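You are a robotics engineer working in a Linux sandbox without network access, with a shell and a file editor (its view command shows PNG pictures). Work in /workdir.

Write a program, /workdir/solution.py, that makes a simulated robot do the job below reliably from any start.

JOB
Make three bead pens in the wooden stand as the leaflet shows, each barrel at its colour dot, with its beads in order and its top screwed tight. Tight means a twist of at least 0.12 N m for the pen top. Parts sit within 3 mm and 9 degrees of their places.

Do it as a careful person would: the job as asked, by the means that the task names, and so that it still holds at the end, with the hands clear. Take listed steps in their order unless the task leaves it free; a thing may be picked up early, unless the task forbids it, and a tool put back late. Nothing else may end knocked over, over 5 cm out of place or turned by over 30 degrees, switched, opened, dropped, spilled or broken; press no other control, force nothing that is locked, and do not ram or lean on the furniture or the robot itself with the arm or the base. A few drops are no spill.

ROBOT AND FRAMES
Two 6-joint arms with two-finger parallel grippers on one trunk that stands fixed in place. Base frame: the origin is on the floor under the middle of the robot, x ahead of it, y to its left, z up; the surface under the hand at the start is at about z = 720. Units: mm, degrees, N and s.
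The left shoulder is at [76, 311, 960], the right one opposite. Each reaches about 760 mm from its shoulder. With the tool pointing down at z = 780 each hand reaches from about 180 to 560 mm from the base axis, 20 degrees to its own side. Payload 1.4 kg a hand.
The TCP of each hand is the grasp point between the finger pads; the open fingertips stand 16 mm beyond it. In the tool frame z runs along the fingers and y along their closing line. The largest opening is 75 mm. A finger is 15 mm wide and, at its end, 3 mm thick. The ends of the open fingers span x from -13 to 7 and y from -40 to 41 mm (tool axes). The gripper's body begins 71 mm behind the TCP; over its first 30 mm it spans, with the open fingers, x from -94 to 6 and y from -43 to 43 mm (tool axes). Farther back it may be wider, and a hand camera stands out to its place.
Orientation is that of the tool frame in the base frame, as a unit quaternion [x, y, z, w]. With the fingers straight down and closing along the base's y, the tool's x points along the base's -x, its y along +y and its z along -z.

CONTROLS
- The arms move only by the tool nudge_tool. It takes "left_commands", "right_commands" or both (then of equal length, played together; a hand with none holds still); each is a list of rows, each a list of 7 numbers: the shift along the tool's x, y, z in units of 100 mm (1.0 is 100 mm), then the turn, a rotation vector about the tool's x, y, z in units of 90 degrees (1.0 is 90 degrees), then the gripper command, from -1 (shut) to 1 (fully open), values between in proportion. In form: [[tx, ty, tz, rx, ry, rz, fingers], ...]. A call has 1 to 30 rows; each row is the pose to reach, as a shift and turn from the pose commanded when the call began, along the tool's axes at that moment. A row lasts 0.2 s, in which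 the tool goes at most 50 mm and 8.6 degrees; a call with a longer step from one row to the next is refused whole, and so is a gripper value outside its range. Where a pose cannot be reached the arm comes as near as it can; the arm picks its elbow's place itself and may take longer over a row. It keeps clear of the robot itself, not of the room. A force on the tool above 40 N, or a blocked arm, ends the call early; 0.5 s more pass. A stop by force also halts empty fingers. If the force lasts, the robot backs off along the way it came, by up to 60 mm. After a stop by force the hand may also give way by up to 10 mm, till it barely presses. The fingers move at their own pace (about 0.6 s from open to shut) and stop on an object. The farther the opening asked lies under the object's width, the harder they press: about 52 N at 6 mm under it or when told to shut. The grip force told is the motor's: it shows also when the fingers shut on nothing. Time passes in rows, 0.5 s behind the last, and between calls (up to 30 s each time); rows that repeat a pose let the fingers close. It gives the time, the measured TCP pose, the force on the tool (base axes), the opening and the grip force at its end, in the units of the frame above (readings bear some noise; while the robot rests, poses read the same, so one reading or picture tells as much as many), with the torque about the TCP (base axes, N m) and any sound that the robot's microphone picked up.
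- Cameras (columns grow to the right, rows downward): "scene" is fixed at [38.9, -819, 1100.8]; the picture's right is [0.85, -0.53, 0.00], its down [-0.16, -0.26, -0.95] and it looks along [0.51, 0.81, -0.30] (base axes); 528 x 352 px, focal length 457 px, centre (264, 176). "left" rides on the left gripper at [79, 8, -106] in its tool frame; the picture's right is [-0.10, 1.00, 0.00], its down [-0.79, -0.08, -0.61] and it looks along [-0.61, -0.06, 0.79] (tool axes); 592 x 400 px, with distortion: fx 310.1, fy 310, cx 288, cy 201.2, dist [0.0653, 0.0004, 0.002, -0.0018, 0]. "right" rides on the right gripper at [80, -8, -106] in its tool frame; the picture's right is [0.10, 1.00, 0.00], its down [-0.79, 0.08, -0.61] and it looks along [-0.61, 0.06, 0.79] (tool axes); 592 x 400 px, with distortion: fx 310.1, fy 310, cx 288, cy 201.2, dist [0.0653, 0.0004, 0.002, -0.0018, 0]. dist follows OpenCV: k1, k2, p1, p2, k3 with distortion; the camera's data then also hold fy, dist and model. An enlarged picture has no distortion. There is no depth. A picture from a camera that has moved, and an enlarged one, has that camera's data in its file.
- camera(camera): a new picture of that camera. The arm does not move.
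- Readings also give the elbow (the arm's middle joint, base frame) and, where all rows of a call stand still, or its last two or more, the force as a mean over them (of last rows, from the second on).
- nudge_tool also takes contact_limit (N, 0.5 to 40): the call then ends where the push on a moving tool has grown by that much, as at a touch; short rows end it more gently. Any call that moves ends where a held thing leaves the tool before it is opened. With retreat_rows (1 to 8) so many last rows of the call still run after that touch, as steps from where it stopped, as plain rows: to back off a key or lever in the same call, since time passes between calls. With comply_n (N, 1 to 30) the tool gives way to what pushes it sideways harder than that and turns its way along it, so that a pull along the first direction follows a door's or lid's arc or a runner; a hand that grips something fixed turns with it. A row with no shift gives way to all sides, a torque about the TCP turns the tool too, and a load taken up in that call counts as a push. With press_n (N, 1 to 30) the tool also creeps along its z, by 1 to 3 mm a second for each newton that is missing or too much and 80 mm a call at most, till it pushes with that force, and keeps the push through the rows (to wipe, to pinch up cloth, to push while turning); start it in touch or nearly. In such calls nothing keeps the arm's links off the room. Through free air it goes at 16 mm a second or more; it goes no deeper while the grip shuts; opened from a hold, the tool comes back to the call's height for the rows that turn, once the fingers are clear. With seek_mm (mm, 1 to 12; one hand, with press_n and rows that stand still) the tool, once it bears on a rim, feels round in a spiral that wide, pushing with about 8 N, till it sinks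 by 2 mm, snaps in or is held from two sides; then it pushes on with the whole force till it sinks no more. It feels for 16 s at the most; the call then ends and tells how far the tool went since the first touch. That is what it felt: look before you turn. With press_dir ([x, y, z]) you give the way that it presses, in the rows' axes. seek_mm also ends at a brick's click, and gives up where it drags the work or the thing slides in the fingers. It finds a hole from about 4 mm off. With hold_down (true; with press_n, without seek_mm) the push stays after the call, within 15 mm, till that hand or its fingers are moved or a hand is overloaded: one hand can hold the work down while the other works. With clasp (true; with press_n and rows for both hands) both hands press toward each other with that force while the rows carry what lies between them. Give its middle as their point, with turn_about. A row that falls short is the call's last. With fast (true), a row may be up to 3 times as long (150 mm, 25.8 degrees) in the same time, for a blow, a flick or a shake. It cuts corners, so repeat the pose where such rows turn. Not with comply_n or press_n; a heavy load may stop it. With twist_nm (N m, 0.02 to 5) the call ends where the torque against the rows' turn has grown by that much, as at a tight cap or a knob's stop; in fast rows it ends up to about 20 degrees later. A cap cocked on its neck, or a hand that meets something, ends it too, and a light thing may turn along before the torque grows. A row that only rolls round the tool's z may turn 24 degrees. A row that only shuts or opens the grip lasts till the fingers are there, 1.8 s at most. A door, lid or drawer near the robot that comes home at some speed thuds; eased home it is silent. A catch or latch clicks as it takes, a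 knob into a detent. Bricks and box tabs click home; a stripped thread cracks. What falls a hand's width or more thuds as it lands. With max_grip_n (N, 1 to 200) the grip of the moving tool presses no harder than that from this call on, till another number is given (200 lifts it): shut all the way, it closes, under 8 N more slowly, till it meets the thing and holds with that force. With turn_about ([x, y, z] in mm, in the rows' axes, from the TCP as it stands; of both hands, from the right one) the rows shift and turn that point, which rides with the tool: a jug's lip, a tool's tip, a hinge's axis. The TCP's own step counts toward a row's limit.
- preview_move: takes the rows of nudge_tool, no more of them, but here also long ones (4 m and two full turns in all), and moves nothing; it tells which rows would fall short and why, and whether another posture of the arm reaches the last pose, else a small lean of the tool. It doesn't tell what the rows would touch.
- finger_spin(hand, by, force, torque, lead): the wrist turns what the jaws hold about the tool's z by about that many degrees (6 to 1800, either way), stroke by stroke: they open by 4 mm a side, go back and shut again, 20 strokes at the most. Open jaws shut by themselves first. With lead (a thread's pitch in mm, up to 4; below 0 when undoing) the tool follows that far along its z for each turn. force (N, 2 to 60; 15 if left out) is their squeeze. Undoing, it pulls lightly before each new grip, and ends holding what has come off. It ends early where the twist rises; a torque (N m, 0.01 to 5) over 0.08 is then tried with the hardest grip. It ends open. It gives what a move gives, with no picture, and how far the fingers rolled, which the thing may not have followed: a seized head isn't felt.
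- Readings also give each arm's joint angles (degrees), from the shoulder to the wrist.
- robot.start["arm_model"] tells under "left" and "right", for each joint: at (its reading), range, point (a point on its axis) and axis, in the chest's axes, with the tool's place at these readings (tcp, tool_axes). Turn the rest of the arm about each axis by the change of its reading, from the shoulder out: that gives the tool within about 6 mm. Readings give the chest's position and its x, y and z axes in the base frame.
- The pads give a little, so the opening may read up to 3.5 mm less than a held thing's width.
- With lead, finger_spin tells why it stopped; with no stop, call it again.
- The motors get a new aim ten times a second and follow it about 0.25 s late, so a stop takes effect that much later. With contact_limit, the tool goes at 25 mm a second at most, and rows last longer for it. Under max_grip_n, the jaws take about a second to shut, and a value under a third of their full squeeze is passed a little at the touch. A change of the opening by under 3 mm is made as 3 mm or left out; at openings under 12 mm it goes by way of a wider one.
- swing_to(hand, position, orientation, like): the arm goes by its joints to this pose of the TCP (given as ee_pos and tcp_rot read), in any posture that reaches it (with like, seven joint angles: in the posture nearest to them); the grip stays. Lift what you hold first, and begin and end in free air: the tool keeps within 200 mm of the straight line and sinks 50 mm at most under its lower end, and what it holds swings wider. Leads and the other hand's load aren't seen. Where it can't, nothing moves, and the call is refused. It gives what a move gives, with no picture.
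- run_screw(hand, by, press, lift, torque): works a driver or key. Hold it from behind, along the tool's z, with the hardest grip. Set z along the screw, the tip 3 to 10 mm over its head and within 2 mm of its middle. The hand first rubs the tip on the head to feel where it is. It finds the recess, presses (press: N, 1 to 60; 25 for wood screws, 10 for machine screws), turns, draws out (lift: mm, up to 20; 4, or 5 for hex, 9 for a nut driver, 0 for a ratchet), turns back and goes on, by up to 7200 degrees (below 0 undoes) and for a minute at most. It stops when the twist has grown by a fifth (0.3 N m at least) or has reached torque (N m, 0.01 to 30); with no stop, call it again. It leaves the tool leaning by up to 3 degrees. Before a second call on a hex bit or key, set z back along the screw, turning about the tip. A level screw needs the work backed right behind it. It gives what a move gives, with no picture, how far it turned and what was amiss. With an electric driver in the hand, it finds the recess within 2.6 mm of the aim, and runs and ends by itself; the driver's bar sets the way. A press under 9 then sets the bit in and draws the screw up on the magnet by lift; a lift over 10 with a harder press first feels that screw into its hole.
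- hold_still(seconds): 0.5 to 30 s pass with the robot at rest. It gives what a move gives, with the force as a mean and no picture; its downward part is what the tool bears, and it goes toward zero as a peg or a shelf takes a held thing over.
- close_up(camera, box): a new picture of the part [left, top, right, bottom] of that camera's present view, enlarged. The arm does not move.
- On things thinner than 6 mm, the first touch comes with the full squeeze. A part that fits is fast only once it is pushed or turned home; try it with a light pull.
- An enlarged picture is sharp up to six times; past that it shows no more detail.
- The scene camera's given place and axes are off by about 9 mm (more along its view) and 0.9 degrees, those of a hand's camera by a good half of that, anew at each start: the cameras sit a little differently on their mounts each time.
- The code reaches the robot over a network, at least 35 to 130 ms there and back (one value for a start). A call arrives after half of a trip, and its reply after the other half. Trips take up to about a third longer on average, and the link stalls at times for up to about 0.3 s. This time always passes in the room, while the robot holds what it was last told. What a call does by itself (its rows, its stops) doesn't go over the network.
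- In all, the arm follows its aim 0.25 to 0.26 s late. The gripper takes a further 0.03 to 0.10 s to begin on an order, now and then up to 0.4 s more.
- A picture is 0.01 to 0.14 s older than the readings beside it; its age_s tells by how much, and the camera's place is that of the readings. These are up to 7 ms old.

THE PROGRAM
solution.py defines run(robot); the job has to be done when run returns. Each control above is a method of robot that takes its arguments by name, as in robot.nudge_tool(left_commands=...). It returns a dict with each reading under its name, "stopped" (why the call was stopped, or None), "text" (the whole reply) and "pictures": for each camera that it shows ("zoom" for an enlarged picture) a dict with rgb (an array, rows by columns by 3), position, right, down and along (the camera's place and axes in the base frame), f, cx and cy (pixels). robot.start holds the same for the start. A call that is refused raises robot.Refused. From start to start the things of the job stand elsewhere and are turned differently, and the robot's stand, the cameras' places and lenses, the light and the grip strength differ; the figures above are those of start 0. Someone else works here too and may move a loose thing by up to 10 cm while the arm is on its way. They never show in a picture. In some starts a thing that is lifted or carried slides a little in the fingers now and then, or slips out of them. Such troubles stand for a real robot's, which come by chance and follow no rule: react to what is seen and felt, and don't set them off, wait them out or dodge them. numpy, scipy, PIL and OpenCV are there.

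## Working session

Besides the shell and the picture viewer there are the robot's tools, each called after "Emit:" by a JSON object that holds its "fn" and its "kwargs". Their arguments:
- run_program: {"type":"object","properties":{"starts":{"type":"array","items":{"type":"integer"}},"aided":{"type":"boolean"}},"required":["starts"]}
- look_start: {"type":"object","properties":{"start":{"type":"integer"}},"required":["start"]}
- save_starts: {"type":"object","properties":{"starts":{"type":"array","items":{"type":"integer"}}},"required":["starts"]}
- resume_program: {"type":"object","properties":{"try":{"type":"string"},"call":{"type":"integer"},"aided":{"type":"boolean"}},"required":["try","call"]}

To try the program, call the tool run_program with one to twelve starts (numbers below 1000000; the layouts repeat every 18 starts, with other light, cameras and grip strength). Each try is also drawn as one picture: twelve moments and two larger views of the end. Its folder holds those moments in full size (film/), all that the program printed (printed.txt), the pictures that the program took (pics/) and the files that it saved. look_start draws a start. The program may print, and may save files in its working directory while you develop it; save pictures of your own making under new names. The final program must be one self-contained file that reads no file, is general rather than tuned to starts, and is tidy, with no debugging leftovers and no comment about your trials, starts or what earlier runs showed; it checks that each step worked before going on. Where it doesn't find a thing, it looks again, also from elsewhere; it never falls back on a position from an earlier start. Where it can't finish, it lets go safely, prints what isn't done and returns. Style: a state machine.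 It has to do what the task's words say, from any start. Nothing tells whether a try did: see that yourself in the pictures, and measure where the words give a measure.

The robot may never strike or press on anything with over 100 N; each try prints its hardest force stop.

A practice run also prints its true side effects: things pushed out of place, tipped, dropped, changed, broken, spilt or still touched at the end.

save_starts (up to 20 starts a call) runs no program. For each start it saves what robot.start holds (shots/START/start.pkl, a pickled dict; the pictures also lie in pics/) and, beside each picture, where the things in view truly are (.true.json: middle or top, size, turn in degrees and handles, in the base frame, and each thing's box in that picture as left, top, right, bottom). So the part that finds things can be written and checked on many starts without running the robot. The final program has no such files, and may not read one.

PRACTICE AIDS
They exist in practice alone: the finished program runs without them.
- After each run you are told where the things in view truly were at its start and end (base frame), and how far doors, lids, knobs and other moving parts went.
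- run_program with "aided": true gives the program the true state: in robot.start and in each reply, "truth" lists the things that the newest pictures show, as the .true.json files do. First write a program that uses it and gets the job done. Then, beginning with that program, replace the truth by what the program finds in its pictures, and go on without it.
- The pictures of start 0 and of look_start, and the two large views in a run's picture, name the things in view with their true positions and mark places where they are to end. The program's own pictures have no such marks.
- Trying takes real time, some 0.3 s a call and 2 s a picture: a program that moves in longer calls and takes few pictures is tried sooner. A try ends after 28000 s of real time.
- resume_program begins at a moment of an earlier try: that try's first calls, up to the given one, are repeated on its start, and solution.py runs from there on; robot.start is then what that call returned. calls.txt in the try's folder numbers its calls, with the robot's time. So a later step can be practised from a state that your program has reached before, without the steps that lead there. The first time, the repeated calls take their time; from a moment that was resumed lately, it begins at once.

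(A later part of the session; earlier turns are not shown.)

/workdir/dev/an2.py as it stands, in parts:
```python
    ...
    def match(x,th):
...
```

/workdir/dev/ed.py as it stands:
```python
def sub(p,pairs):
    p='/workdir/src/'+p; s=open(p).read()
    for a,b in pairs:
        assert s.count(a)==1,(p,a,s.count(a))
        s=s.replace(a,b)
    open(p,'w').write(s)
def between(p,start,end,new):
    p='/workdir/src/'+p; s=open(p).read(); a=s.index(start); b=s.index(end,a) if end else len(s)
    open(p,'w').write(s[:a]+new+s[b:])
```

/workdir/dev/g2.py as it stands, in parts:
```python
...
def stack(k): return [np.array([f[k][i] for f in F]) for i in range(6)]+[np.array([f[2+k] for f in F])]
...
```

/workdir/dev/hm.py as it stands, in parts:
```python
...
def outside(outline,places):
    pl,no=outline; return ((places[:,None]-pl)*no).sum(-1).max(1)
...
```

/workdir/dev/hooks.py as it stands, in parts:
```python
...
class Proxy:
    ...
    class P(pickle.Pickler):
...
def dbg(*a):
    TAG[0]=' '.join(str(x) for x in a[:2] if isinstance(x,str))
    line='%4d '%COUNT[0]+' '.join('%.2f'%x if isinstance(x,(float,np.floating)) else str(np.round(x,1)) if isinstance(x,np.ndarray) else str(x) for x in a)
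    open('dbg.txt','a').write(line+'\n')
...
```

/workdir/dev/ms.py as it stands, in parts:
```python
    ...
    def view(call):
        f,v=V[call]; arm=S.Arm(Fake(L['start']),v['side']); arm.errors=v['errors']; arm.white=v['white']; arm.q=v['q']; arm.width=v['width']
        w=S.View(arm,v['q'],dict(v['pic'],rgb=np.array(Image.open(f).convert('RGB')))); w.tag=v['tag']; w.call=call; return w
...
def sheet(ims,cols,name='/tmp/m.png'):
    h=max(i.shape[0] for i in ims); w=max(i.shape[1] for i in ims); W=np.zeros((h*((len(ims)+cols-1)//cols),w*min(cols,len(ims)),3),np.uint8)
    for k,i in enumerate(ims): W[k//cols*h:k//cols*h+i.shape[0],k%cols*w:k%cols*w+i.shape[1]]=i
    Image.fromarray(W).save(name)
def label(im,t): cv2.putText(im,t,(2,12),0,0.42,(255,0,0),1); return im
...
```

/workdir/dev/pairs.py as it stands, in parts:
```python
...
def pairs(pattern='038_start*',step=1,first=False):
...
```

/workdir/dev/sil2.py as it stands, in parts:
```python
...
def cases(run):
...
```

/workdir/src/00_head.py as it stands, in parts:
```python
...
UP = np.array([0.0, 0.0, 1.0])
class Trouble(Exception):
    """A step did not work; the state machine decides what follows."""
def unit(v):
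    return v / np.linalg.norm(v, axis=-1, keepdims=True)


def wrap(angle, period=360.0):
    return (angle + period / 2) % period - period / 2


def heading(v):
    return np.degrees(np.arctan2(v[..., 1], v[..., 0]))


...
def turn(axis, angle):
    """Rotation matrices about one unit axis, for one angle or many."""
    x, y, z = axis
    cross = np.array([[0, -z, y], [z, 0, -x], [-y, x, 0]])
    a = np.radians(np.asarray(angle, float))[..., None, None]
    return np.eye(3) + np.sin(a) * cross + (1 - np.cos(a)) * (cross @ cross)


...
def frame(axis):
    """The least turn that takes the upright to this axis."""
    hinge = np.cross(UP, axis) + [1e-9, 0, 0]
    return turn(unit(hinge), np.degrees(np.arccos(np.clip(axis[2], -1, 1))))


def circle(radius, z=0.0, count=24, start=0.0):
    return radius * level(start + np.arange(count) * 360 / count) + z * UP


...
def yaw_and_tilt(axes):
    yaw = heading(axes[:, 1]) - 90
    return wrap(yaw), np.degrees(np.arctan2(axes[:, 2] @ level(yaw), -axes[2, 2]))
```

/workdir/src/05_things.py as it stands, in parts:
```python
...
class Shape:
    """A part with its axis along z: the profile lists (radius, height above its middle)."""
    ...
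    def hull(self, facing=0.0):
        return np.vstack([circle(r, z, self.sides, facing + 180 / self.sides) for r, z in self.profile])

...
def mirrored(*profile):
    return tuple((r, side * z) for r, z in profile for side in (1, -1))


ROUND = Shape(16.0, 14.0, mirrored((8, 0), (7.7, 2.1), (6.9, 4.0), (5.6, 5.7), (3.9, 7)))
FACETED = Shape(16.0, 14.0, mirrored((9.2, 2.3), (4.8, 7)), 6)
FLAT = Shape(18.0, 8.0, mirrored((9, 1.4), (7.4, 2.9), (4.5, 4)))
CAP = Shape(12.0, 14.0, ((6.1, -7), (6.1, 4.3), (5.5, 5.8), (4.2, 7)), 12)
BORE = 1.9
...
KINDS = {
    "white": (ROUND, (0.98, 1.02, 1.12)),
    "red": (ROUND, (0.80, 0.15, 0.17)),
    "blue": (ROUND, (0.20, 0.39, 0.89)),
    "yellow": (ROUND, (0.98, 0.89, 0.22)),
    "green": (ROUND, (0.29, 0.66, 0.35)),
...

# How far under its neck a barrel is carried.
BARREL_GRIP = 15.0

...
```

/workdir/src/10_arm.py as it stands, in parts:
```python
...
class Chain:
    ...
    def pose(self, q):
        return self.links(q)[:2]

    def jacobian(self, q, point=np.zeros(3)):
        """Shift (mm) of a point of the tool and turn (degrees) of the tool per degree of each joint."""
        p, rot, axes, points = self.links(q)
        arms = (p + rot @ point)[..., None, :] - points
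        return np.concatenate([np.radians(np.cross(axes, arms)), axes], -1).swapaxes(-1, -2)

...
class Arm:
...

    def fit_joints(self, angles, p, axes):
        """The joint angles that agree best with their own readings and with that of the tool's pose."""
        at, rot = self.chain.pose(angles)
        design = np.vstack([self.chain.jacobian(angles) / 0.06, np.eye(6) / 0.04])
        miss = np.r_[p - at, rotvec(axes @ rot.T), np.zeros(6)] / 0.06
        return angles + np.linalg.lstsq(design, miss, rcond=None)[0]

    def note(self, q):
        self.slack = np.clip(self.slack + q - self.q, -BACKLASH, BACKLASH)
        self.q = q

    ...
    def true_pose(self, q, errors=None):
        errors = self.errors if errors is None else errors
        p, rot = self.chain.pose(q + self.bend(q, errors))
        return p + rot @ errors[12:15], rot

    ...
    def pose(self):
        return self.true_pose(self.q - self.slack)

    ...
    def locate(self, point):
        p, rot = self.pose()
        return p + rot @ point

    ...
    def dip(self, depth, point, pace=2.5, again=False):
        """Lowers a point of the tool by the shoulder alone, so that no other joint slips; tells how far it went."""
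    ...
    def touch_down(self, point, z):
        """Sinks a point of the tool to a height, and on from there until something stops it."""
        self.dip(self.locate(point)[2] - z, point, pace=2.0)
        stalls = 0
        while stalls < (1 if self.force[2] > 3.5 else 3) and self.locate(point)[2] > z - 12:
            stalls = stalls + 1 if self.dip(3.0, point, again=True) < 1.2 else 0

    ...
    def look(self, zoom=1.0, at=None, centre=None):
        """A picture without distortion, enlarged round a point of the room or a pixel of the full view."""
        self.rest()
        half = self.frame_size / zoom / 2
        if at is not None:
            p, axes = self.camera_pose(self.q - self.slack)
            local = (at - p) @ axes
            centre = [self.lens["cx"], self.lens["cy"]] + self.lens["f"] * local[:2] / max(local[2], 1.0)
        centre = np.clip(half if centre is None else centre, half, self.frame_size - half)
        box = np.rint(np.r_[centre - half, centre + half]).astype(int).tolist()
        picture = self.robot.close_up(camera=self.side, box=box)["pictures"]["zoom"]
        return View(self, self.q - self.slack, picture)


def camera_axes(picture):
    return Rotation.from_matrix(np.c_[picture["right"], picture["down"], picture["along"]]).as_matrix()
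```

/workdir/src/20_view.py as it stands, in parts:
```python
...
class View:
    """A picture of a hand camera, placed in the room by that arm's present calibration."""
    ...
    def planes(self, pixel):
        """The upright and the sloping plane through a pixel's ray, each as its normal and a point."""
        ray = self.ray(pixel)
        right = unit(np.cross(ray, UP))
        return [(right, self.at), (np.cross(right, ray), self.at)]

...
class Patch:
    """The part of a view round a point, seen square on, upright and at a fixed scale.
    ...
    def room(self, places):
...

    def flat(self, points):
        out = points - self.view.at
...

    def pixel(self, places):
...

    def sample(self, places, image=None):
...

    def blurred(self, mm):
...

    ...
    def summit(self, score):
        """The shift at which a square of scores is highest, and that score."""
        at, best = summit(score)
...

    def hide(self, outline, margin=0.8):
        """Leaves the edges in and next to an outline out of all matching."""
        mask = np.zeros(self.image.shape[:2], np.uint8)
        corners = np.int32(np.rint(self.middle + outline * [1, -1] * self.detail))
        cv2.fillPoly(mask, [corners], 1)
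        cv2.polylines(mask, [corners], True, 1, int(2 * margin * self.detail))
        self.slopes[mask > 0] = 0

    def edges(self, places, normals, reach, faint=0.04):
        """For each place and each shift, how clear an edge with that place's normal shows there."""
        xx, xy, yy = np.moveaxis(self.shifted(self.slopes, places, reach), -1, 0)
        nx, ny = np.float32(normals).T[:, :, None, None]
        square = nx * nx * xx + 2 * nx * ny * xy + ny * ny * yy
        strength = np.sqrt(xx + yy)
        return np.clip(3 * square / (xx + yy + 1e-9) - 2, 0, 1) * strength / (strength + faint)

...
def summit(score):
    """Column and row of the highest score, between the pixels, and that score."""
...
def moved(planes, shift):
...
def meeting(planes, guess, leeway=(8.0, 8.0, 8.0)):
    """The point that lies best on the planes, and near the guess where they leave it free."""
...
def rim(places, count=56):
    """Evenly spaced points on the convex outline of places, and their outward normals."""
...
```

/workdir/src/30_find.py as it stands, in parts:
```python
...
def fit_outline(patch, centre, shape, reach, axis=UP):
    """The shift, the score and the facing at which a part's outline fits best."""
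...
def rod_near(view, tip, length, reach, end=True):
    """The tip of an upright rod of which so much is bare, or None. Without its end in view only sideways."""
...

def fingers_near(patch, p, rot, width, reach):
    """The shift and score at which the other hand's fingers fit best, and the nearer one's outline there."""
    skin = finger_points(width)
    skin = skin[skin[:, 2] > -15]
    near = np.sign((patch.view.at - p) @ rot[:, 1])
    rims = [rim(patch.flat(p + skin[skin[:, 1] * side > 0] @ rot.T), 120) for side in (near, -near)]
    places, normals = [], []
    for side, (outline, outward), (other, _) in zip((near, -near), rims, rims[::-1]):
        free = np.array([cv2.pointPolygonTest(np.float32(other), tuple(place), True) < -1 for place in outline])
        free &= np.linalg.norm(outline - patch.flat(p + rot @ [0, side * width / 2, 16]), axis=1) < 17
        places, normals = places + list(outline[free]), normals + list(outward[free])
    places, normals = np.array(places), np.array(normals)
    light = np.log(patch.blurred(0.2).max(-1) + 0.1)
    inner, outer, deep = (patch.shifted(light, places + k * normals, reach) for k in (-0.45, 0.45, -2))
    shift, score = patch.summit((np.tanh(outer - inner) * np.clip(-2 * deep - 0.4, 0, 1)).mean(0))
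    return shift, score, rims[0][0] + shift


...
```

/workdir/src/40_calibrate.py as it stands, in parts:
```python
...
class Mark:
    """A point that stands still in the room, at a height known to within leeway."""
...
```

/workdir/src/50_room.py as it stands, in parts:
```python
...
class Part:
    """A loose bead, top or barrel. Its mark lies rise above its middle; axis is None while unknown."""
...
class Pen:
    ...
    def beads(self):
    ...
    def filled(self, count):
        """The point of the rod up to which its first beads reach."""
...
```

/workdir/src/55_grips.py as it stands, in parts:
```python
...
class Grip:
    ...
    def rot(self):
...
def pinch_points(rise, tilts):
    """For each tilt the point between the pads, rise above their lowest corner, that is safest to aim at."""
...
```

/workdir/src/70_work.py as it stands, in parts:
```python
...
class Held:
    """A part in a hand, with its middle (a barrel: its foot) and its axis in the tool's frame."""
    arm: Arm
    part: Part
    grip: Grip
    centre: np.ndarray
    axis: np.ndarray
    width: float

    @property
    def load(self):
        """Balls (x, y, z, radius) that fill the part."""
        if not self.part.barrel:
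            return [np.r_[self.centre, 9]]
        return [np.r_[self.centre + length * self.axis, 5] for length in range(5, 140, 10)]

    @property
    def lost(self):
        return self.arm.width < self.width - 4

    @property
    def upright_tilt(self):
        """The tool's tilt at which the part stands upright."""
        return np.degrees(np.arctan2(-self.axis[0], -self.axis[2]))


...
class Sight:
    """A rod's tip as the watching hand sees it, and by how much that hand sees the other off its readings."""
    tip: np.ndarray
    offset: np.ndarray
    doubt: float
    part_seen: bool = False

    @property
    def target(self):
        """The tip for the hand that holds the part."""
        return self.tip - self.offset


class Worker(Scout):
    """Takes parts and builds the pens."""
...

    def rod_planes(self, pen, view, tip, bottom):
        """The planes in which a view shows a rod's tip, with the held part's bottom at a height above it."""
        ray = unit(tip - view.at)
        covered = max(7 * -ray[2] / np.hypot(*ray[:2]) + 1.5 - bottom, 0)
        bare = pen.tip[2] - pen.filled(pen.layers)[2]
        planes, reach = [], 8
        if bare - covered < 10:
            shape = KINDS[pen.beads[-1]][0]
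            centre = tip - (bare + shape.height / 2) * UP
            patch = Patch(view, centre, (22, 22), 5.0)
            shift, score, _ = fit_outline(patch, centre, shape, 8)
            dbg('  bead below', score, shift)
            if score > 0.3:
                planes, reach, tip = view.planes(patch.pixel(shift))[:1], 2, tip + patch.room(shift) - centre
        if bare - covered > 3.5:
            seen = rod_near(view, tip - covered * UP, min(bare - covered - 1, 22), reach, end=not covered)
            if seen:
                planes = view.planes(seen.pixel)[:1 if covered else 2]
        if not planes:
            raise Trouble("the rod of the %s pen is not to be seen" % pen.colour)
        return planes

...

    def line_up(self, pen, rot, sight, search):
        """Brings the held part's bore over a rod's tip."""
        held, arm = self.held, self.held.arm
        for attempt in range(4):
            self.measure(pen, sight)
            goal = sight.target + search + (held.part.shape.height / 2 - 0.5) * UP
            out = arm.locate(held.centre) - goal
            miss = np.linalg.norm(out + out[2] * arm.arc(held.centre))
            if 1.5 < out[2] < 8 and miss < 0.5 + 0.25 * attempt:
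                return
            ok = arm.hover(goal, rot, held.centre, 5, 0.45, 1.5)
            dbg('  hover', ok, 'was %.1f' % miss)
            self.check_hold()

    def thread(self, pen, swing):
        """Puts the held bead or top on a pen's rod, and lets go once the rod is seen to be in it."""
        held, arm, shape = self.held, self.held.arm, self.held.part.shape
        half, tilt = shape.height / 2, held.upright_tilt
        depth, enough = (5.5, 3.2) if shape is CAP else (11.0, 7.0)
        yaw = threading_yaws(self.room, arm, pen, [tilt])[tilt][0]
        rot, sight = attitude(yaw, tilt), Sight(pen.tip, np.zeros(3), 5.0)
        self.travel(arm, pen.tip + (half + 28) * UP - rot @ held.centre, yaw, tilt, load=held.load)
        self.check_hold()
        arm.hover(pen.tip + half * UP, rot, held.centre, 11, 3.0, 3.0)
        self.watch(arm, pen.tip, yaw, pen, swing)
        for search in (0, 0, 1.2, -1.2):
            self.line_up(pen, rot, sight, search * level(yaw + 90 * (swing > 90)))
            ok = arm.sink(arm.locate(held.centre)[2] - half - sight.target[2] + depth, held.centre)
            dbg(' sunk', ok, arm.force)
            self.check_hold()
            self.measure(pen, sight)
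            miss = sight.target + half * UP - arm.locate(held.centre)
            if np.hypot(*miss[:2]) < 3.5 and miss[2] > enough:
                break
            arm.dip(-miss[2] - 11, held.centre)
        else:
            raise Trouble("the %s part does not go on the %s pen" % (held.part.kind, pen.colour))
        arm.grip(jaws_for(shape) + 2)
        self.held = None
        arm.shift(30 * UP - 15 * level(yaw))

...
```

View /tmp/m.png

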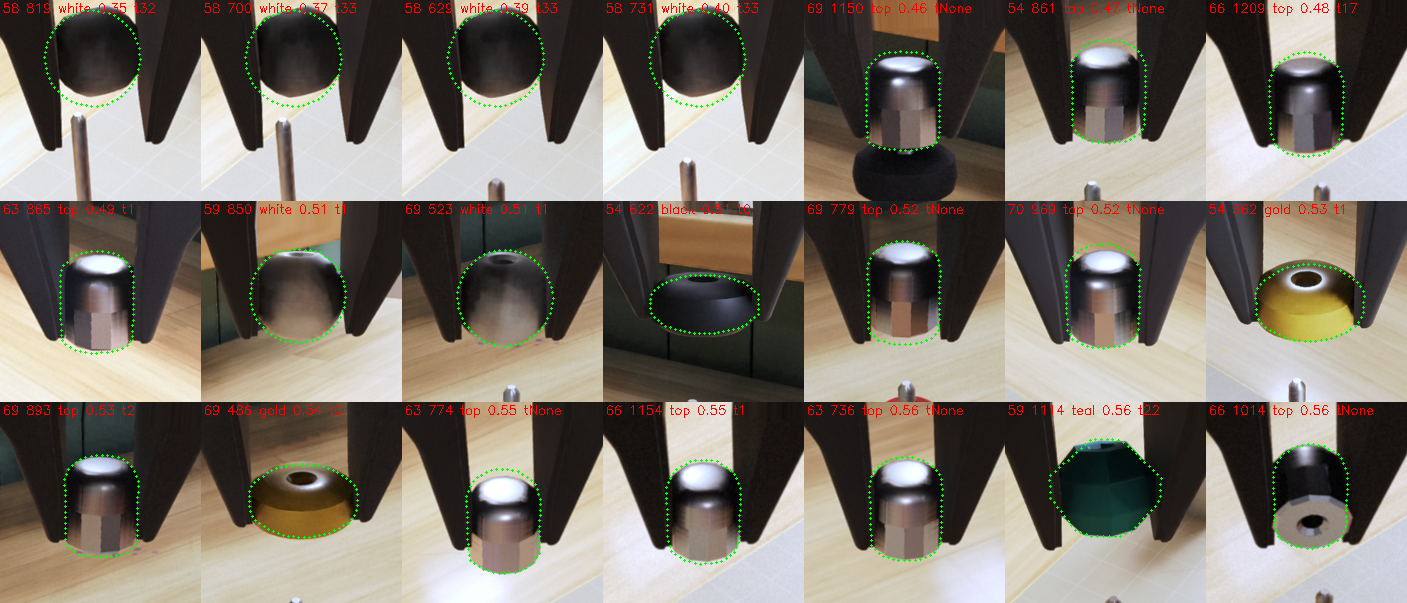

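```bash
cd /workdir/dev; cat > pf.py <<'E'
from hm import *
D={}
for d in pairs(first=True):
    own,shape=d['own'],d['shape']; p,rot=own.arm.true_pose(own.q); yaw,tilt=S.yaw_and_tilt(rot)
    c=p+rot@S.pinch_points(shape.height/2,np.float64(tilt))-0.8*S.UP
    Po=S.Patch(own,c,detail=6.0); shift,so,f=S.fit_outline(Po,c,shape,7)
    if so>0.45 and (d['tilt'] or 0)<4 and len(D.get(shape,[]))<24:
        c=S.meeting(own.planes(Po.pixel(shift)),c,(5,5,0.3)); D.setdefault(shape,[]).append((S.Patch(own,c,(14,14),6.0),c,f))
def score(shape,prof):
    sh=S.Shape(shape.width,shape.height,prof,shape.sides)
    return np.mean([P.match(*S.rim(P.flat(c+sh.hull(f))),1.2)[1] for P,c,f in D[shape]])
for shape,x,make in ((S.FLAT,[9,1.4,7.4,2.9,4.5,4],lambda x:S.mirrored(*np.reshape(x,(-1,2)))),(S.CAP,[6.1,-7,6.1,4.3,5.5,5.8,4.2,7],lambda x:tuple(np.reshape(x,(-1,2)))),
  (S.ROUND,[8,0,7.7,2.1,6.9,4,5.6,5.7,3.9,7],lambda x:S.mirrored(*np.reshape(x,(-1,2)))),(S.FACETED,[9.2,2.3,4.8,7],lambda x:S.mirrored(*np.reshape(x,(-1,2))))):
    x=np.array(x,float); best=score(shape,make(x)); b0=best
    for step in (0.4,0.2,0.2,0.1):
        for k in range(len(x)):
            if shape is S.CAP and k==1: continue
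            for s in (step,-step):
                y=x.copy(); y[k]+=s; v=score(shape,make(y))
                if v>best+0.002: best,x=v,y; break
    print(len(D[shape]),round(b0,2),round(best,2),x.round(1).tolist())
E
time python3 pf.py
```

```text
24 0.66 0.76 [8.6, 2.2, 8.0, 2.9, 4.5, 4.2]
22 0.58 0.68 [5.8, -7.0, 5.9, 4.6, 5.5, 5.8, 3.8, 6.6]
24 0.75 0.79 [7.2, 0.2, 7.3, 2.7, 6.9, 4.0, 5.6, 5.7, 3.9, 7.0]
24 0.73 0.76 [9.0, 2.5, 5.2, 7.0]
real	0m11.870s
user	0m10.909s
sys	0m1.135s
```

```bash
cd /workdir/dev; cat > e1.py <<'E'
from ed import *
sub('05_things.py',[
("mirrored((9.2, 2.3), (4.8, 7)), 6)","mirrored((9.1, 2.5), (5.2, 7)), 6)"),
("mirrored((9, 1.4), (7.4, 2.9), (4.5, 4))","mirrored((8.9, 2.0), (8.0, 2.9), (4.5, 4.1))"),
("((6.1, -7), (6.1, 4.3), (5.5, 5.8), (4.2, 7))","((6.0, -7), (6.0, 4.5), (5.5, 5.8), (3.8, 6.6))"),
("""
# How far under its neck""","""
# The corners of a finger's last stretch, with y from its pad: first those of its tip.
FINGER_END = np.array([(6, 0, 16), (-6.5, 0, 16), (6, 3.5, 16), (-4.5, 3.5, 16),
                       (6, 0, -8), (-27.7, 0, -8), (6.5, 5.5, -8), (-27.5, 5.5, -8)])

# How far under its neck"""),
])
sub('10_arm.py',[
('''    def fit_joints(self, angles, p, axes):
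        """The joint angles that agree best with their own readings and with that of the tool's pose."""
        at, rot = self.chain.pose(angles)
        design = np.vstack([self.chain.jacobian(angles) / 0.06, np.eye(6) / 0.04])''',
'''    def fit_joints(self, angles, p, axes, leeway=0.04):
        """The joint angles that agree best with their own readings and with that of the tool's pose."""
        at, rot = self.chain.pose(angles)
        design = np.vstack([self.chain.jacobian(angles) / 0.06, np.eye(6) / leeway])'''),
('''        return View(self, self.q - self.slack, picture)''',
'''        rot = camera_axes(picture) @ self.mount_axes.T
        crept = self.fit_joints(self.q, picture["position"] - rot @ self.mount_at, rot, 0.5)
        if np.abs(crept - self.q).max() > 0.1:
            self.note(crept)
        return View(self, self.q - self.slack, picture)'''),
('''        self.dip(self.locate(point)[2] - z, point, pace=2.0)
        stalls''','''        self.dip(max(self.locate(point)[2] - z, 0.5), point, pace=2.0)
        stalls'''),
])
between('20_view.py','    def hide(self','    def edges(self','''    def outside(self, places):
        """An image that is 0 within a polygon and 1 outside it."""
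        mask = np.ones(self.image.shape[:2], np.float32)
        return cv2.fillPoly(mask, [np.int32(np.rint(self.middle + places * [1, -1] * self.detail))], 0)

''')
open('/workdir/src/20_view.py','a').write('''

def beyond(outline, places):
    """How far places lie outside a convex outline."""
    points, normals = outline
    return ((places[:, None] - points) * normals).sum(-1).max(1)
''')
between('30_find.py','def fingers_near(',None,'''def finger_likeness(patch, sure):
    """1 where a patch is as dark and as dull as a finger, which is known to show at the sure places."""
    image = patch.blurred(0.25)
    red, green, blue = np.moveaxis(image, -1, 0)
    hue, tint = (green - np.minimum(red, blue)) / (green + 0.1), np.ptp(image, axis=-1) / (image.max(-1) + 0.1)
    hue = hue - np.clip(np.median(patch.sample(sure, hue)), 0, 0.08)
    return np.clip([(0.09 - hue) / 0.07, (0.42 - tint) / 0.15, (0.75 - green) / 0.25], 0, 1).prod(0)


def fingers_near(patch, p, rot, width, part):
    """The shift at which a hand's fingers fit best round a part's outline, a score, and the nearer one's outline."""
    reach, near = 12, np.sign((patch.view.at - p) @ rot[:, 1])
    ends = [p + (FINGER_END + [0, width / 2, 0]) * [1, side, 1] @ rot.T for side in (near, -near)]
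    rims = np.array([rim(patch.flat(end), 120) for end in ends])
    low = np.linalg.norm(rims[:, 0] - patch.flat(np.mean(ends, 0, where=np.arange(8)[:, None] < 0 * reach + 8)[:4].mean(0)), axis=-1) < 20
    return None
''')
between('30_find.py','def fingers_near(',None,'''def fingers_near(patch, p, rot, width, part):
    """The shift at which a hand's fingers fit best round a part's outline, a score, and the nearer one's outline."""
    reach, near = 12, np.sign((patch.view.at - p) @ rot[:, 1])
    ends = [p + (FINGER_END + [0, width / 2, 0]) * [1, side, 1] @ rot.T for side in (near, -near)]
    rims = [np.array(rim(patch.flat(end), 120)) for end in ends]
    tips = [outline[:, np.linalg.norm(outline[0] - patch.flat(end[:4].mean(0)), axis=1) < 18]
            for outline, end in zip(rims, ends)]
    places, normals = np.hstack([tip[:, np.minimum(beyond(other, tip[0]), beyond(part, tip[0])) > 1]
                                 for tip, other in zip(tips, rims[::-1])])
    like = finger_likeness(patch, patch.flat(ends[0][4:].mean(0)) + circle(4)[:, :2])
    steps = [patch.shifted(like, places - k * normals, reach) - patch.shifted(like, places + k * normals, reach)
             for k in (0.5, 2.0)]
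    shift, score = patch.summit(np.mean(steps, (0, 1)) + patch.edges(*tips[0], reach, 0.02).mean(0))
    return shift, score / 2, rims[0][0] + 0.6 * rims[0][1] + shift


def arc_near(patch, centre, shape, axis, cover, weight):
    """The shift and score of as much of a part's outline as is not covered; a 2 x 2 weight counts against shifts."""
    reach, fits, bare = 6, [], patch.outside(cover)
    steps = np.linspace(-reach, reach, 2 * int(reach * patch.detail) + 1)
    shifts = np.stack(np.meshgrid(steps, -steps), -1)
    unlikely = 0.1 * (shifts @ weight * shifts).sum(-1)
    for facing in np.arange(0, 60, 10) if shape is FACETED else [0]:
        places, normals = rim(patch.flat(centre + shape.hull(facing) @ frame(axis).T))
        shows = patch.shifted(bare, places, reach)
        clear = ((patch.edges(places, normals, reach, 0.02) - 0.25) * shows).sum(0)
        fits.append(patch.summit(clear / np.sqrt(shows.sum(0) + 4) - unlikely))
    return max(fits, key=lambda fit: fit[1])
''')
sub('70_work.py',[
('''    axis: np.ndarray
    width: float
''','''    axis: np.ndarray
    width: float

    def __post_init__(self):
        self.taken_at = self.centre

    @property
    def shifted(self):
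        return np.linalg.norm(self.centre - self.taken_at) > 3.5
'''),
('''    offset: np.ndarray
    doubt: float
    part_seen: bool = False
''','''    offset: np.ndarray
    reach: float = 9.0
'''),
])
between('70_work.py','    def rod_planes(','    def line_up(','''    def rod_planes(self, pen, view, tip, bottom, reach):
        """The planes in which a view shows a rod's tip, with the held part's bottom at a height above it."""
        ray = unit(tip - view.at)
        covered = max(7 * -ray[2] / np.hypot(*ray[:2]) + 1.5 - bottom, 0)
        bare = pen.tip[2] - pen.filled(pen.layers)[2]
        planes = []
        if bare - covered < 10:
            shape = KINDS[pen.beads[-1]][0]
            centre = tip - (bare + shape.height / 2) * UP
            patch = Patch(view, centre, (22, 22), 5.0)
            shift, score, _ = fit_outline(patch, centre, shape, reach)
            dbg('  bead below', score, shift)
            if score > 0.3:
                planes, reach, tip = view.planes(patch.pixel(shift))[:1], 2, tip + patch.room(shift) - centre
        if bare - covered > 3.5:
            seen = rod_near(view, tip - covered * UP, min(bare - covered - 1, 22), reach, end=not covered)
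            dbg('  rod', view.arm.side, seen and seen.score, covered)
            if seen:
                planes = view.planes(seen.pixel)[:1 if covered else 2]
        if not planes:
            raise Trouble("the rod of the %s pen is not to be seen" % pen.colour)
        return planes

    def find_held(self, own, side):
        """Finds the held part by its own hand's picture and one from the side; gives the offset between them."""
        held, arm, shape = self.held, self.held.arm, self.held.part.shape
        p, rot = arm.pose()
        centre, axis = p + rot @ held.taken_at, rot @ held.axis
        patch = Patch(own, centre, detail=6.0)
        shift, score, _ = fit_outline(patch, centre, shape, 7, axis)
        centre = meeting(own.planes(patch.pixel(shift)), centre, (2, 2, 2))
        held.centre = rot.T @ (centre - p)
        if score < 0.42:
            raise Trouble("the %s part has turned in the fingers" % held.part.kind)
        patch = Patch(side, centre, (34, 34), 5.0)
        found, fingers, cover = fingers_near(patch, p, rot, arm.width, rim(patch.flat(centre + shape.hull())))
        if fingers < 0.4:
            raise Trouble("the %s hand is not to be seen from the side" % arm.side)
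        ray = unit(centre - own.at)
        slide = DEPTH_DOUBT * patch.flat(centre + ray)
        weight = np.linalg.inv(np.outer(slide, slide) + 0.6 ** 2 * np.eye(2))
        shift, arc = arc_near(patch, patch.room(found), shape, axis, cover, weight)
        dbg('  held own %.2f fingers %.2f' % (score, fingers), found, 'arc %.2f' % arc, shift, 'depth %.1f' % (DEPTH_DOUBT * slide @ weight @ shift))
        if arc > 0.9:
            centre, found = centre + DEPTH_DOUBT * (slide @ weight @ shift) * ray, found + shift
        held.centre = rot.T @ (centre - p)
        return patch.room(found) - patch.room(patch.flat(centre))

    def measure(self, pen, sight):
        """Finds the held part and the rod's tip in both hands' pictures."""
        held, arm, half = self.held, self.held.arm, self.held.part.shape.height / 2
        middle = (arm.locate(held.centre) + sight.target - 6 * UP) / 2
        own, side = arm.look(3.5, at=middle), self.watcher.look(3.8, at=middle + sight.offset + 5 * UP)
        sight.offset = self.find_held(own, side)
        bottom = arm.locate(held.centre)[2] - half - sight.target[2]
        planes = self.rod_planes(pen, side, sight.tip, bottom, sight.reach)
        sight.tip = meeting(planes, sight.tip)
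        bottom = arm.locate(held.centre)[2] - half - sight.target[2]
        upright, *sloping = moved(self.rod_planes(pen, own, sight.target, bottom, sight.reach), sight.offset)
        sight.tip, sight.reach = meeting(planes + [upright], sight.tip), 5.0
        dbg('  measure', sight.offset, 'hold', held.centre - held.taken_at, 'tip', sight.tip - pen.tip, 'rel', arm.locate(held.centre) - sight.target - half * UP, 'res', np.array([normal @ (sight.tip - at) for normal, at in sloping]))
        RES[:] = [normal @ (sight.tip - at) for normal, at in sloping]

''')
sub('05_things.py',[("""
# How far under its neck""","""
# How far a held part may be from where it is thought to be, along its own camera's line of sight.
DEPTH_DOUBT = 2.5

# How far under its neck""")])
sub('70_work.py',[("Sight(pen.tip, np.zeros(3), 5.0)","Sight(pen.tip, np.zeros(3))")])
E
python3 e1.py; echo "RES=[]" >> hooks.py
cat > ev.py <<'E'
from pairs import *
LOG=[]; S.dbg=lambda *a:LOG.append(' '.join('%.2f'%x if isinstance(x,(float,np.floating)) else str(np.round(x,1)) if isinstance(x,np.ndarray) else str(x) for x in a))
R=[]; sight=None; pat=sys.argv[1] if len(sys.argv)>1 else '038_start*'
for d in pairs(pat):
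    own,side,shape,pen=d['own'],d['side'],d['shape'],d['pen']; arm=own.arm; p,rot=arm.true_pose(own.q); yaw,tilt=S.yaw_and_tilt(rot)
    if d['i']==0:
        c=p+rot@S.pinch_points(shape.height/2,np.float64(tilt))-0.8*S.UP
        Po=S.Patch(own,c,detail=6.0); shift,so,_=S.fit_outline(Po,c,shape,7); ctr=S.meeting(own.planes(Po.pixel(shift)),c,(5,5,0.3))
        w=S.Worker.__new__(S.Worker); part=S.Part(d['kind'],S.Mark(ctr,1)); w.held=S.Held(arm,part,None,rot.T@(ctr-p),rot.T@S.UP,arm.width); sight=S.Sight(pen.tip,np.zeros(3)); clean=(d['tilt'] or 0)<5
    clean=clean and (d['tilt'] or 0)<5
    w.held.arm=arm; w.watcher=side.arm; arm.look=lambda *a,**k:own; side.arm.look=lambda *a,**k:side; LOG.clear(); S.RES[:]=[]
    r=dict(run=d['run'],n=d['n'],i=d['i'],kind=d['kind'],clean=clean,sunk=d['sunk'],lean=d['lean'],trouble=None,err=None,layers=pen.layers,sw=abs(S.wrap(S.heading(pen.tip-side.at)-yaw)))
    try:
        w.measure(pen,sight); rel=arm.locate(w.held.centre)-sight.target; r['rel']=rel
        if d['true'] is not None and d['tip'] is not None: r['err']=S.turn(S.UP,-yaw)@(rel-(d['true']-d['tip'])); r['truerel']=d['true']-d['tip']
    except S.Trouble as t: r['trouble']=str(t)
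    r['res']=list(S.RES); r['log']=list(LOG); R.append(r)
pickle.dump(R,open('/tmp/EV.pkl','wb'))
E
cat > ev2.py <<'E'
import pickle,numpy as np,sys,collections
np.set_printoptions(precision=1,suppress=True,linewidth=200)
R=pickle.load(open('/tmp/EV.pkl','rb')); C=[r for r in R if r['clean']]; print(len(R),len(C))
print(collections.Counter(r['trouble'] for r in C if r['trouble']),collections.Counter(r['trouble'] for r in R if r['trouble'] and not r['clean']))
G=[r for r in C if r['err'] is not None and not r['lean']]; E=np.array([r['err'] for r in G]); print(len(G)); print(np.percentile(E,[0,2,10,50,90,98,100],axis=0).T)
print('res',np.percentile([x for r in C for x in r['res']],[0,2,10,50,90,98,100]))
for r in G:
    if np.abs(r['err']).max()>float(sys.argv[1]): print(r['run'],r['n'],r['i'],r['kind'],r['layers'],'sw%d'%r['sw'],r['err'],r['truerel'],[l[:60] for l in r['log'][:-1]],np.array(r['res']))
for r in C:
    if r['trouble']: print('T',r['run'],r['n'],r['i'],r['kind'],r['trouble'][:20],[l[:60] for l in r['log']])
E
time python3 ev.py; python3 ev2.py 2.4 | cut -c1-260
```

```text
683 532
Counter({'the rod of the pink pen is not to be seen': 19, 'the rod of the purple pen is not to be seen': 13, 'the top part has turned in the fingers': 1}) Counter({'the rod of the teal pen is not to be seen': 28, 'the rod of the pink pen is not to be seen': 7,
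138
[[-1.2 -1.  -0.7  0.1  0.9  1.3  1.5]
 [-1.6 -1.2 -0.6 -0.   0.6  1.   1.1]
 [-4.5 -1.6 -0.9 -0.   0.6  0.8  0.9]]
res [-6.4 -0.7 -0.4  0.1  0.5  1.9  5.9]
66 649 0 gold 2 sw58 [ 1.5  0.4 -4.5] [-1.  2. 12.] ['  held own 0.71 fingers 0.81 [-0. -4.] arc 2.57 [ 0.5 -0. ] ', '  rod right 0.74 0.05', '  rod left 0.83 4.13'] []
T 63 923 8 top the rod of the purpl ['  held own 0.58 fingers 0.76 [-0.8  6.4] arc 2.04 [-0.3  0.2', '  bead below 0.36 [1.8 0.6]', '  rod left None 0', '  bead below 0.23 [3.2 5. ]', '  rod right None 0']
T 65 291 5 white the rod of the pink  ['  held own 0.75 fingers 0.81 [-0.1 -4.3] arc 3.10 [-0.2  0.1', '  rod right 0.88 5.26', '  rod left None 9.00']
T 65 297 6 white the rod of the pink  ['  held own 0.68 fingers 0.76 [ 0.2 -4.2] arc 3.00 [-0.2  0.1', '  rod right 0.71 12.09', '  rod left None 15.57']
T 65 302 7 white the rod of the pink  ['  held own 0.69 fingers 0.77 [ 0.4 -4.4] arc 2.91 [-0.2  0.3', '  rod right 0.70 12.19', '  rod left None 15.76']
T 65 308 8 white the rod of the pink  ['  held own 0.71 fingers 0.77 [ 0.6 -4.5] arc 2.80 [-0.1  0.3', '  rod right 0.72 12.26', '  rod left None 15.89']
T 66 976 2 top the top part has tur []
T 66 994 3 top the rod of the pink  ['  held own 0.52 fingers 0.63 [  2.6 -10.2] arc 1.06 [-2.6  0', '  bead below 0.25 [-4.4  3.4]']
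T 66 1164 1 top the rod of the pink  ['  held own 0.51 fingers 0.77 [ 1.  -5.3] arc 2.90 [ 1.7 -1.6', '  bead below 0.25 [-0.8 -3.8]', '  rod right 0.90 2.22', '  bead below 0.26 [-1. -5.]']
T 67 335 1 purple the rod of the purpl ['  held own 0.73 fingers 0.83 [-2.4 -1.5] arc 3.06 [-1.1 -0.4', '  rod left None 8.33']
T 67 342 2 purple the rod of the purpl ['  held own 0.65 fingers 0.81 [-2.5 -1.7] arc 2.52 [-1.2 -0.3', '  rod left None 11.48']
T 67 368 5 purple the rod of the purpl ['  held own 0.76 fingers 0.79 [-3.8 -3.6] arc 2.96 [-1.2 -0.2', '  rod left 0.79 7.76', '  rod right None 7.51']
T 67 376 6 purple the rod of the purpl ['  held own 0.73 fingers 0.81 [-4.4 -3.4] arc 2.89 [-1.1 -0.5', '  rod left 0.76 7.82', '  rod right None 7.58']
T 67 382 7 purple the rod of the purpl ['  held own 0.67 fingers 0.76 [-4.4 -4.3] arc 3.03 [-1.2 -0.1', '  rod left 0.77 4.29', '  rod right None 4.30']
T 67 392 8 purple the rod of the purpl ['  held own 0.69 fingers 0.74 [-4.8 -4.5] arc 3.20 [-1.2 -0. ', '  rod left 0.81 1.34', '  rod right None 1.54']
T 67 402 9 purple the rod of the purpl ['  held own 0.72 fingers 0.77 [-5.1 -4.4] arc 3.27 [-1.  -0.3', '  rod left 0.67 14.82', '  rod right None 14.43']
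T 67 899 2 top the rod of the pink  ['  held own 0.47 fingers 0.66 [ 2.4 -2.1] arc 0.16 [2.2 0.2] ', '  bead below 0.26 [-0.4  5. ]']
T 67 910 3 top the rod of the pink  ['  held own 0.49 fingers 0.63 [ 2.4 -2.2] arc 0.76 [-0.8 -0.5', '  bead below 0.22 [-1.7  4.5]']
T 67 923 4 top the rod of the pink  ['  held own 0.45 fingers 0.65 [ 1.8 -2.7] arc 0.21 [-3.5  3.2', '  bead below 0.24 [-4.3 -1.3]']
T 67 926 5 top the rod of the pink  ['  held own 0.51 fingers 0.61 [ 1.6 -2.8] arc 0.92 [ 2.  -0.4', '  bead below 0.23 [-2. -5.]']
T 67 944 6 top the rod of the pink  ['  held own 0.58 fingers 0.77 [ 1.8 -3.5] arc 1.55 [-0.6  1.6', '  bead below 0.28 [ 0.4 -4.6]']
T 67 960 7 top the rod of the pink  ['  held own 0.59 fingers 0.77 [ 1.5 -2.8] arc 1.53 [-1.8  1.5', '  bead below 0.28 [-2.3 -3.8]']
T 67 972 8 top the rod of the pink  ['  held own 0.59 fingers 0.78 [ 2.  -2.6] arc 1.75 [-1.5 -0.1', '  bead below 0.20 [-2.8 -4.9]']
T 67 976 9 top the rod of the pink  ['  held own 0.43 fingers 0.70 [ 2.5 -2.9] arc 0.26 [-2.8  1.4', '  bead below 0.20 [-4.4 -5. ]']
T 67 1003 13 top the rod of the pink  ['  held own 0.58 fingers 0.61 [ 1.2 -2.7] arc 1.51 [-4.2  2.2', '  bead below 0.29 [0.6 1. ]']
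T 67 1010 14 top the rod of the pink  ['  held own 0.50 fingers 0.66 [ 2. -3.] arc 0.47 [-2.7  1.7] ', '  bead below 0.27 [ 0.3 -2. ]']
T 67 1013 15 top the rod of the pink  ['  held own 0.56 fingers 0.55 [ 1.2 -2.9] arc 0.61 [-4.   2.1', '  bead below 0.29 [-2.   1.7]']
T 67 1018 16 top the rod of the pink  ['  held own 0.58 fingers 0.52 [ 0.8 -2.1] arc 1.04 [ 0.9 -0.1', '  bead below 0.28 [-1.8  5. ]']
T 67 1037 18 top the rod of the pink  ['  held own 0.58 fingers 0.55 [ 1.4 -3. ] arc 0.85 [-2.8  2. ', '  bead below 0.28 [3.2 2.2]']
T 69 1181 4 top the rod of the purpl ['  held own 0.52 fingers 0.81 [1.3 2.4] arc 1.13 [1.7 1.3] de', '  bead below 0.27 [5.  3.7]', '  rod left None 2.19']
T 69 1184 5 top the rod of the purpl ['  held own 0.47 fingers 0.82 [1.5 1.6] arc 1.37 [1.8 1.1] de', '  bead below 0.29 [ 4.8 -2.8]', '  rod left None 1.92']
T 70 1226 1 top the rod of the purpl ['  held own 0.62 fingers 0.90 [-0.6  1.6] arc 2.55 [-0.9 -1.4', '  bead below 0.54 [-2.2 -1.6]', '  rod left 0.89 0', '  bead below 0.19 [5. 1.]', '  rod right None 1.18']
T 70 1236 2 top the rod of the purpl ['  held own 0.67 fingers 0.89 [-1.1  0.6] arc 2.46 [-0.4 -1.4', '  bead below 0.55 [-0.3 -0.5]', '  rod left 0.91 0.55', '  bead below 0.22 [5.  0.1]']
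T 70 1241 3 top the rod of the purpl ['  held own 0.72 fingers 0.90 [-0.7  0.6] arc 2.69 [-0.4 -0.6', '  bead below 0.57 [ 0.1 -1.1]', '  bead below 0.20 [4.9 0.5]']
real	1m23.344s
user	1m19.435s
sys	0m4.634s
```

```bash
cd /workdir/dev; python3 - <<'E'
import pickle,numpy as np,re
np.set_printoptions(precision=1,suppress=True,linewidth=200)
R=pickle.load(open('/tmp/EV.pkl','rb'))
G=[r for r in R if r['clean'] and r['err'] is not None and r['lean']==1]; E=np.array([r['err'] for r in G]); print(len(G)); print(np.percentile(E,[0,2,10,50,90,98,100],axis=0).T)
for r in G:
    if np.abs(r['err']).max()>3: print(r['run'],r['n'],r['i'],r['kind'],r['err'],r['truerel'])
import collections; print(collections.Counter(r['lean'] for r in R if r['i']==0))
for r in R:
    if r['kind']=='top' and r['i']<=1 and r['clean']: print(r['run'],r['n'],r['i'],'S' if r['sunk'] else '','sw%d'%r['sw'],r.get('rel'),r['err'],' '.join(re.sub(r'\[.*?\]|held own|fingers|depth|right|left|bead','',l).strip() for l in r['log'] if 'measure' not in l).replace('  ',' '),np.array(r['res']))
E
```

```text
77
[[-1.4 -1.2 -0.7  0.8  1.8  2.3  2.4]
 [-4.6 -2.6 -1.   0.1  0.8  1.3  1.5]
 [-3.7 -2.5 -1.2  0.1  0.9  1.7 18.9]]
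54 645 2 black [-0.7 -0.5 -3.7] [4. 3. 3.]
63 898 5 top [-0.9 -4.6 18.9] [-1.  2.  2.]
Counter({0: 64, 3: 42, 2: 33, 1: 12, None: 1})
54 861 0  sw60 [-3.  -0.3 19.1] None 0.62 0.87 arc 2.46  -0.2 below 0.77 rod 0.87 0 below 0.77 rod 0.69 0 [-0.1]
54 868 1  sw59 [ 0.4 -0.5 11.3] None 0.65 0.82 arc 2.20  -0.3 below 0.77 rod 0.89 0 below 0.78 rod 0.61 1.45 []
54 929 0  sw59 [-4.7 -1.3 19.8] [-2.9  0.7  0.8] 0.73 0.84 arc 3.28  0.5 below 0.75 rod 0.80 0 below 0.82 rod 0.64 0 [-0.1]
54 939 1  sw59 [ 1.   0.6 10. ] [-2.6  1.5 -2. ] 0.75 0.77 arc 2.99  0.4 below 0.73 rod 0.80 0.52 below 0.84 []
54 972 0  sw59 [-7.2 -3.  19.1] None 0.73 0.87 arc 2.80  -0.2 below 0.61 rod 0.82 0 below 0.79 rod 0.71 0 [0.3]
54 981 1  sw59 [ 0.5 -0.1 10. ] None 0.72 0.74 arc 2.61  -0.0 below 0.61 rod 0.88 0.55 below 0.86 []
62 1021 0  sw66 [ 4.3 -0.4 22.1] None 0.70 0.88 arc 2.67  0.1 below 0.71 rod 0.78 0 below 0.84 rod 0.57 0 [0.6]
62 1028 1  sw66 [ 0.9 -0.7 12.3] None 0.70 0.80 arc 2.34  0.2 below 0.74 rod 0.83 0 below 0.84 rod 0.56 2.09 []
62 1057 0  sw59 [-4.4  3.2 22. ] None 0.65 0.89 arc 3.03  0.3 below 0.73 rod 0.80 0 below 0.64 rod 0.65 0 [0.2]
62 1073 1  sw59 [ 0.3  0.3 11.4] None 0.65 0.92 arc 2.83  0.4 below 0.76 rod 0.78 0 below 0.82 rod 0.58 1.10 []
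62 1102 0  sw59 [-2.1 -5.7 23.7] [ 3.3 -1.9 -0.3] 0.70 0.83 arc 2.65  0.5 below 0.50 rod 0.81 0 below 0.85 rod 0.54 0 [0.1]
62 1116 1  sw59 [ 1.3 -0.2 13.4] [ 2.6 -2.   0.4] 0.66 0.81 arc 2.76  0.0 below 0.50 rod 0.83 0 below 0.84 []
63 736 0  sw60 [ 3.7 -2.8 19.4] None 0.60 0.69 arc 2.82  0.0 below 0.72 rod 0.80 0 below 0.85 rod 0.48 0 [0.2]
63 742 1  sw60 [ 0.6 -0.2 11.8] None 0.63 0.55 arc 2.73  -0.6 below 0.69 rod 0.88 0 below 0.83 rod 0.51 2.43 []
63 774 0  sw60 [ 4.7 -1.9 21.2] None 0.52 0.87 arc 2.47  6.6 below 0.80 rod 0.84 0 below 0.86 rod 0.70 0 [0.5]
63 780 1  sw60 [ 0.4 -0.1  9.4] None 0.51 0.80 arc 2.39  6.4 below 0.80 rod 0.80 1.35 below 0.84 []
63 865 0  sw102 [ 4.5 -4.3 19.7] [ 0.8 -1.3 -0.3] 0.68 0.75 arc 2.30  1.5 below 0.74 rod 0.54 0 below 0.84 rod 0.56 0 [0.8]
63 875 1  sw102 [-0.7  2.7 12.7] [ 0.7 -1.2  0.7] 0.61 0.73 arc 1.97  0.3 below 0.74 rod 0.59 0 below 0.82 rod 0.63 0.16 []
66 940 0  sw59 [ 3.4  2.  17. ] None 0.65 0.78 arc 2.85  -0.5 below 0.75 rod 0.86 0 below 0.82 rod 0.49 0 [2.]
66 958 1  sw59 [ 2.3 -0.8  1.7] None 0.58 0.82 arc 2.10  -0.6 below 0.75 below 0.80 []
66 1014 0  sw100 [ 5.8 -1.8 15.9] None 0.52 0.89 arc 1.02  -2.5 below 0.29 rod 0.83 0 below 0.35 rod 0.40 0 [5.9]
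66 1093 0  sw101 [ 3.3  0.7 24.8] None 0.61 0.87 arc 2.18  0.6 below 0.32 rod 0.54 0 below 0.35 rod 0.41 0 [1.9]
66 1154 0  sw53 [ 7.  -2.8 20. ] [ 3.5  0.5 -0. ] 0.54 0.78 arc 2.56  2.6 below 0.25 rod 0.85 0 below 0.37 rod 0.39 0 [4.5]
66 1164 1  sw53 None None 0.51 0.77 arc 2.90  2.5 below 0.25 rod 0.90 2.22 below 0.26 []
67 871 0  sw58 [-3.7 -0.2 19. ] None 0.68 0.80 arc 2.99  -0.3 below 0.76 rod 0.84 0 below 0.83 rod 0.55 0 [0.]
67 889 1  sw58 [ 6.2 -4.4  3.1] None 0.61 0.70 arc 1.00  -0.6 below 0.73 below 0.83 []
69 779 0  sw58 [ 4.6 -2.5 15.6] None 0.69 0.83 arc 2.07  1.4 below 0.74 rod 0.85 0 below 0.82 rod 0.63 0 [0.4]
69 786 1  sw59 [-8.5  5.9 13.2] None 0.67 0.75 arc 2.28  1.2 below 0.76 rod 0.85 0 below 0.81 rod 0.39 0 [1.5]
69 836 0  sw101 [ 2.6 -3.3 18. ] [ 2.9 -2.1  0. ] 0.70 0.86 arc 2.16  0.7 below 0.78 rod 0.69 0 below 0.71 rod 0.62 0 [0.]
69 841 1  sw101 [ 1.6 -0.2  9.5] [ 2.5 -1.2  0.5] 0.67 0.80 arc 2.27  0.7 below 0.77 rod 0.77 1.28 below 0.83 []
69 893 0  sw58 [ 2.1 -0.8 22.1] [2.2 0.5 0.1] 0.67 0.84 arc 2.72  0.1 below 0.81 rod 0.80 0 below 0.62 rod 0.76 0 [0.1]
69 899 1  sw58 [-0.2 -0.2 10.1] [ 1.6  0.8 -0.9] 0.67 0.80 arc 2.38  -0.5 below 0.80 rod 0.79 0.57 below 0.81 rod 0.76 1.87 []
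69 1004 0  sw100 [ 4.  -4.8 20.2] None 0.69 0.83 arc 2.08  1.1 below 0.75 rod 0.67 0 below 0.80 rod 0.66 0 [0.2]
69 1012 1  sw101 [2.6 1.9 9.9] None 0.63 0.84 arc 2.12  1.0 below 0.75 rod 0.36 1.70 below 0.74 rod 0.53 1.38 []
69 1150 0  sw76 [ 2.1  0.6 21.4] None 0.67 0.89 arc 2.34  -0.6 below 0.39 rod None 0 below 0.36 rod None 0 []
69 1164 1  sw76 [ 2.4  0.6 10. ] None 0.69 0.84 arc 2.00  -0.8 below 0.31 rod None 0.70 below 0.38 rod None 1.29 []
70 969 0  sw60 [ 1.8  2.6 21.5] None 0.72 0.89 arc 2.58  -0.1 below 0.76 rod 0.79 0 below 0.83 rod 0.62 0 [-0.3]
70 977 1  sw60 [ 0.8  0.9 12.3] None 0.68 0.80 arc 2.42  -0.2 below 0.75 rod 0.78 0 below 0.83 rod 0.69 0.87 []
70 1010 0  sw60 [-3.9 -3.1 21.2] None 0.76 0.83 arc 2.74  -0.1 below 0.77 rod 0.83 0 below 0.80 rod 0.63 0 [-0.4]
70 1018 1  sw60 [-0.1  0.3  9. ] None 0.72 0.76 arc 2.76  -0.4 below 0.76 rod 0.82 1.63 below 0.83 []
70 1218 0  sw54 [-8.  -5.6 20.2] None 0.65 0.91 arc 2.66  1.3 below 0.43 rod None 0 below 0.24 rod 0.33 0 [-6.4]
70 1226 1  sw54 None None 0.62 0.90 arc 2.55  1.7 below 0.54 rod 0.89 0 below 0.19 rod None 1.18 []
```

```bash
cd /workdir/dev; cat > v1.py <<'E'
from pairs import *
ims=[]
for run,ns in (('038_start69',(1150,1164)),('038_start70',(1218,1226)),('038_start66',(940,958,1154)),('038_start63',(774,)),('038_start67',(871,889))):
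    L,V,view,cs=cases(run)
    for n in ns:
        side=view(n); own=view(max(m for m in V if m<n and V[m][1]['side']!=side.arm.side))
        for v in (own,side): ims.append(label(cv2.resize(v.rgb[:,100:-100],None,fx=0.7,fy=0.7,interpolation=cv2.INTER_AREA),'%s %d'%(run[-2:],n)))
sheet(ims,5)
E
python3 v1.py; grep -E "STATE|TROUBLE|check" ../runs/038_start69/dbg.txt | awk '$1>600' | cut -c1-100 | grep -v -E "STATE (choose|locate|fetch)" | head -70
```

```text
 613 TROUBLE the red part did not come between the fingers
 613 STATE recover pink red 904.70
 613 STATE look_again pink red 904.70
 640 STATE place pink red 938.10
 658 STATE check pink red 965.40
 659 check red 0.77 [ 0.3 -3.5] gap 0.05
 673 STATE place teal teal 988.30
 694 STATE check teal teal 1018.80
 695 check teal 0.78 [-3.2 -4.3] gap 0.10
 710 STATE place purple black 1044.80
 731 STATE check purple black 1073.40
 732 check black 0.44 [-6.  -1.2] gap 0.05
 736 check black 0.57 [ 0.8 -1.6] gap 0.04
 771 STATE place pink top 1127.90
 796 STATE check pink top 1160.20
 797 check top 0.24 [-6.5 -3.8] gap 0.49
 801 check top 0.18 [ 1.1 -3.4] gap 0.12
 806 check top 0.16 [ 0.1 -2.9] gap 0.14
 810 check top 0.25 [-3.3 -3. ] gap 0.39
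 815 check top 0.22 [-5.4 -1.7] gap 0.31
 815 TROUBLE the top part is not on the pink pen
 815 STATE recover pink top 1206.80
 815 STATE look_again pink top 1206.80
 828 STATE place pink top 1232.30
 868 STATE check pink top 1274.30
 869 check top 0.72 [ 4.  -5.7] gap 0.11
 884 STATE place teal top 1300.20
 904 STATE check teal top 1327.80
 905 check top 0.75 [-3.9 -4.2] gap 0.18
 962 STATE move purple top 1398.30
 971 STATE look_again purple top 1418.50
 997 STATE place purple top 1466.40
1142 TROUBLE the top part does not go on the purple pen
1142 STATE recover purple top 1627.50
1143 STATE place purple top 1629.60
1249 STATE check purple top 1754.20
1250 check top 0.67 [-0.  -3.4] gap 0.29
1250 STATE screw pink None 1754.20
1333 STATE leave pink None 1858.10
1341 STATE screw teal None 1875.80
1360 TROUBLE the top of the teal pen is not to be seen
1360 STATE recover teal None 1909.90
1360 STATE leave teal None 1909.90
1368 STATE recover teal None 1926.30
1368 STATE screw teal None 1926.30
1387 TROUBLE the top of the teal pen is not to be seen
1387 STATE recover teal None 1958.40
1387 STATE leave teal None 1958.40
1395 STATE recover teal None 1974.90
1395 STATE screw teal None 1974.90
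1467 STATE leave teal None 2065.80
1475 STATE screw purple None 2081.80
1542 STATE leave purple None 2172.30
1550 STATE finish purple None 2190.00
```

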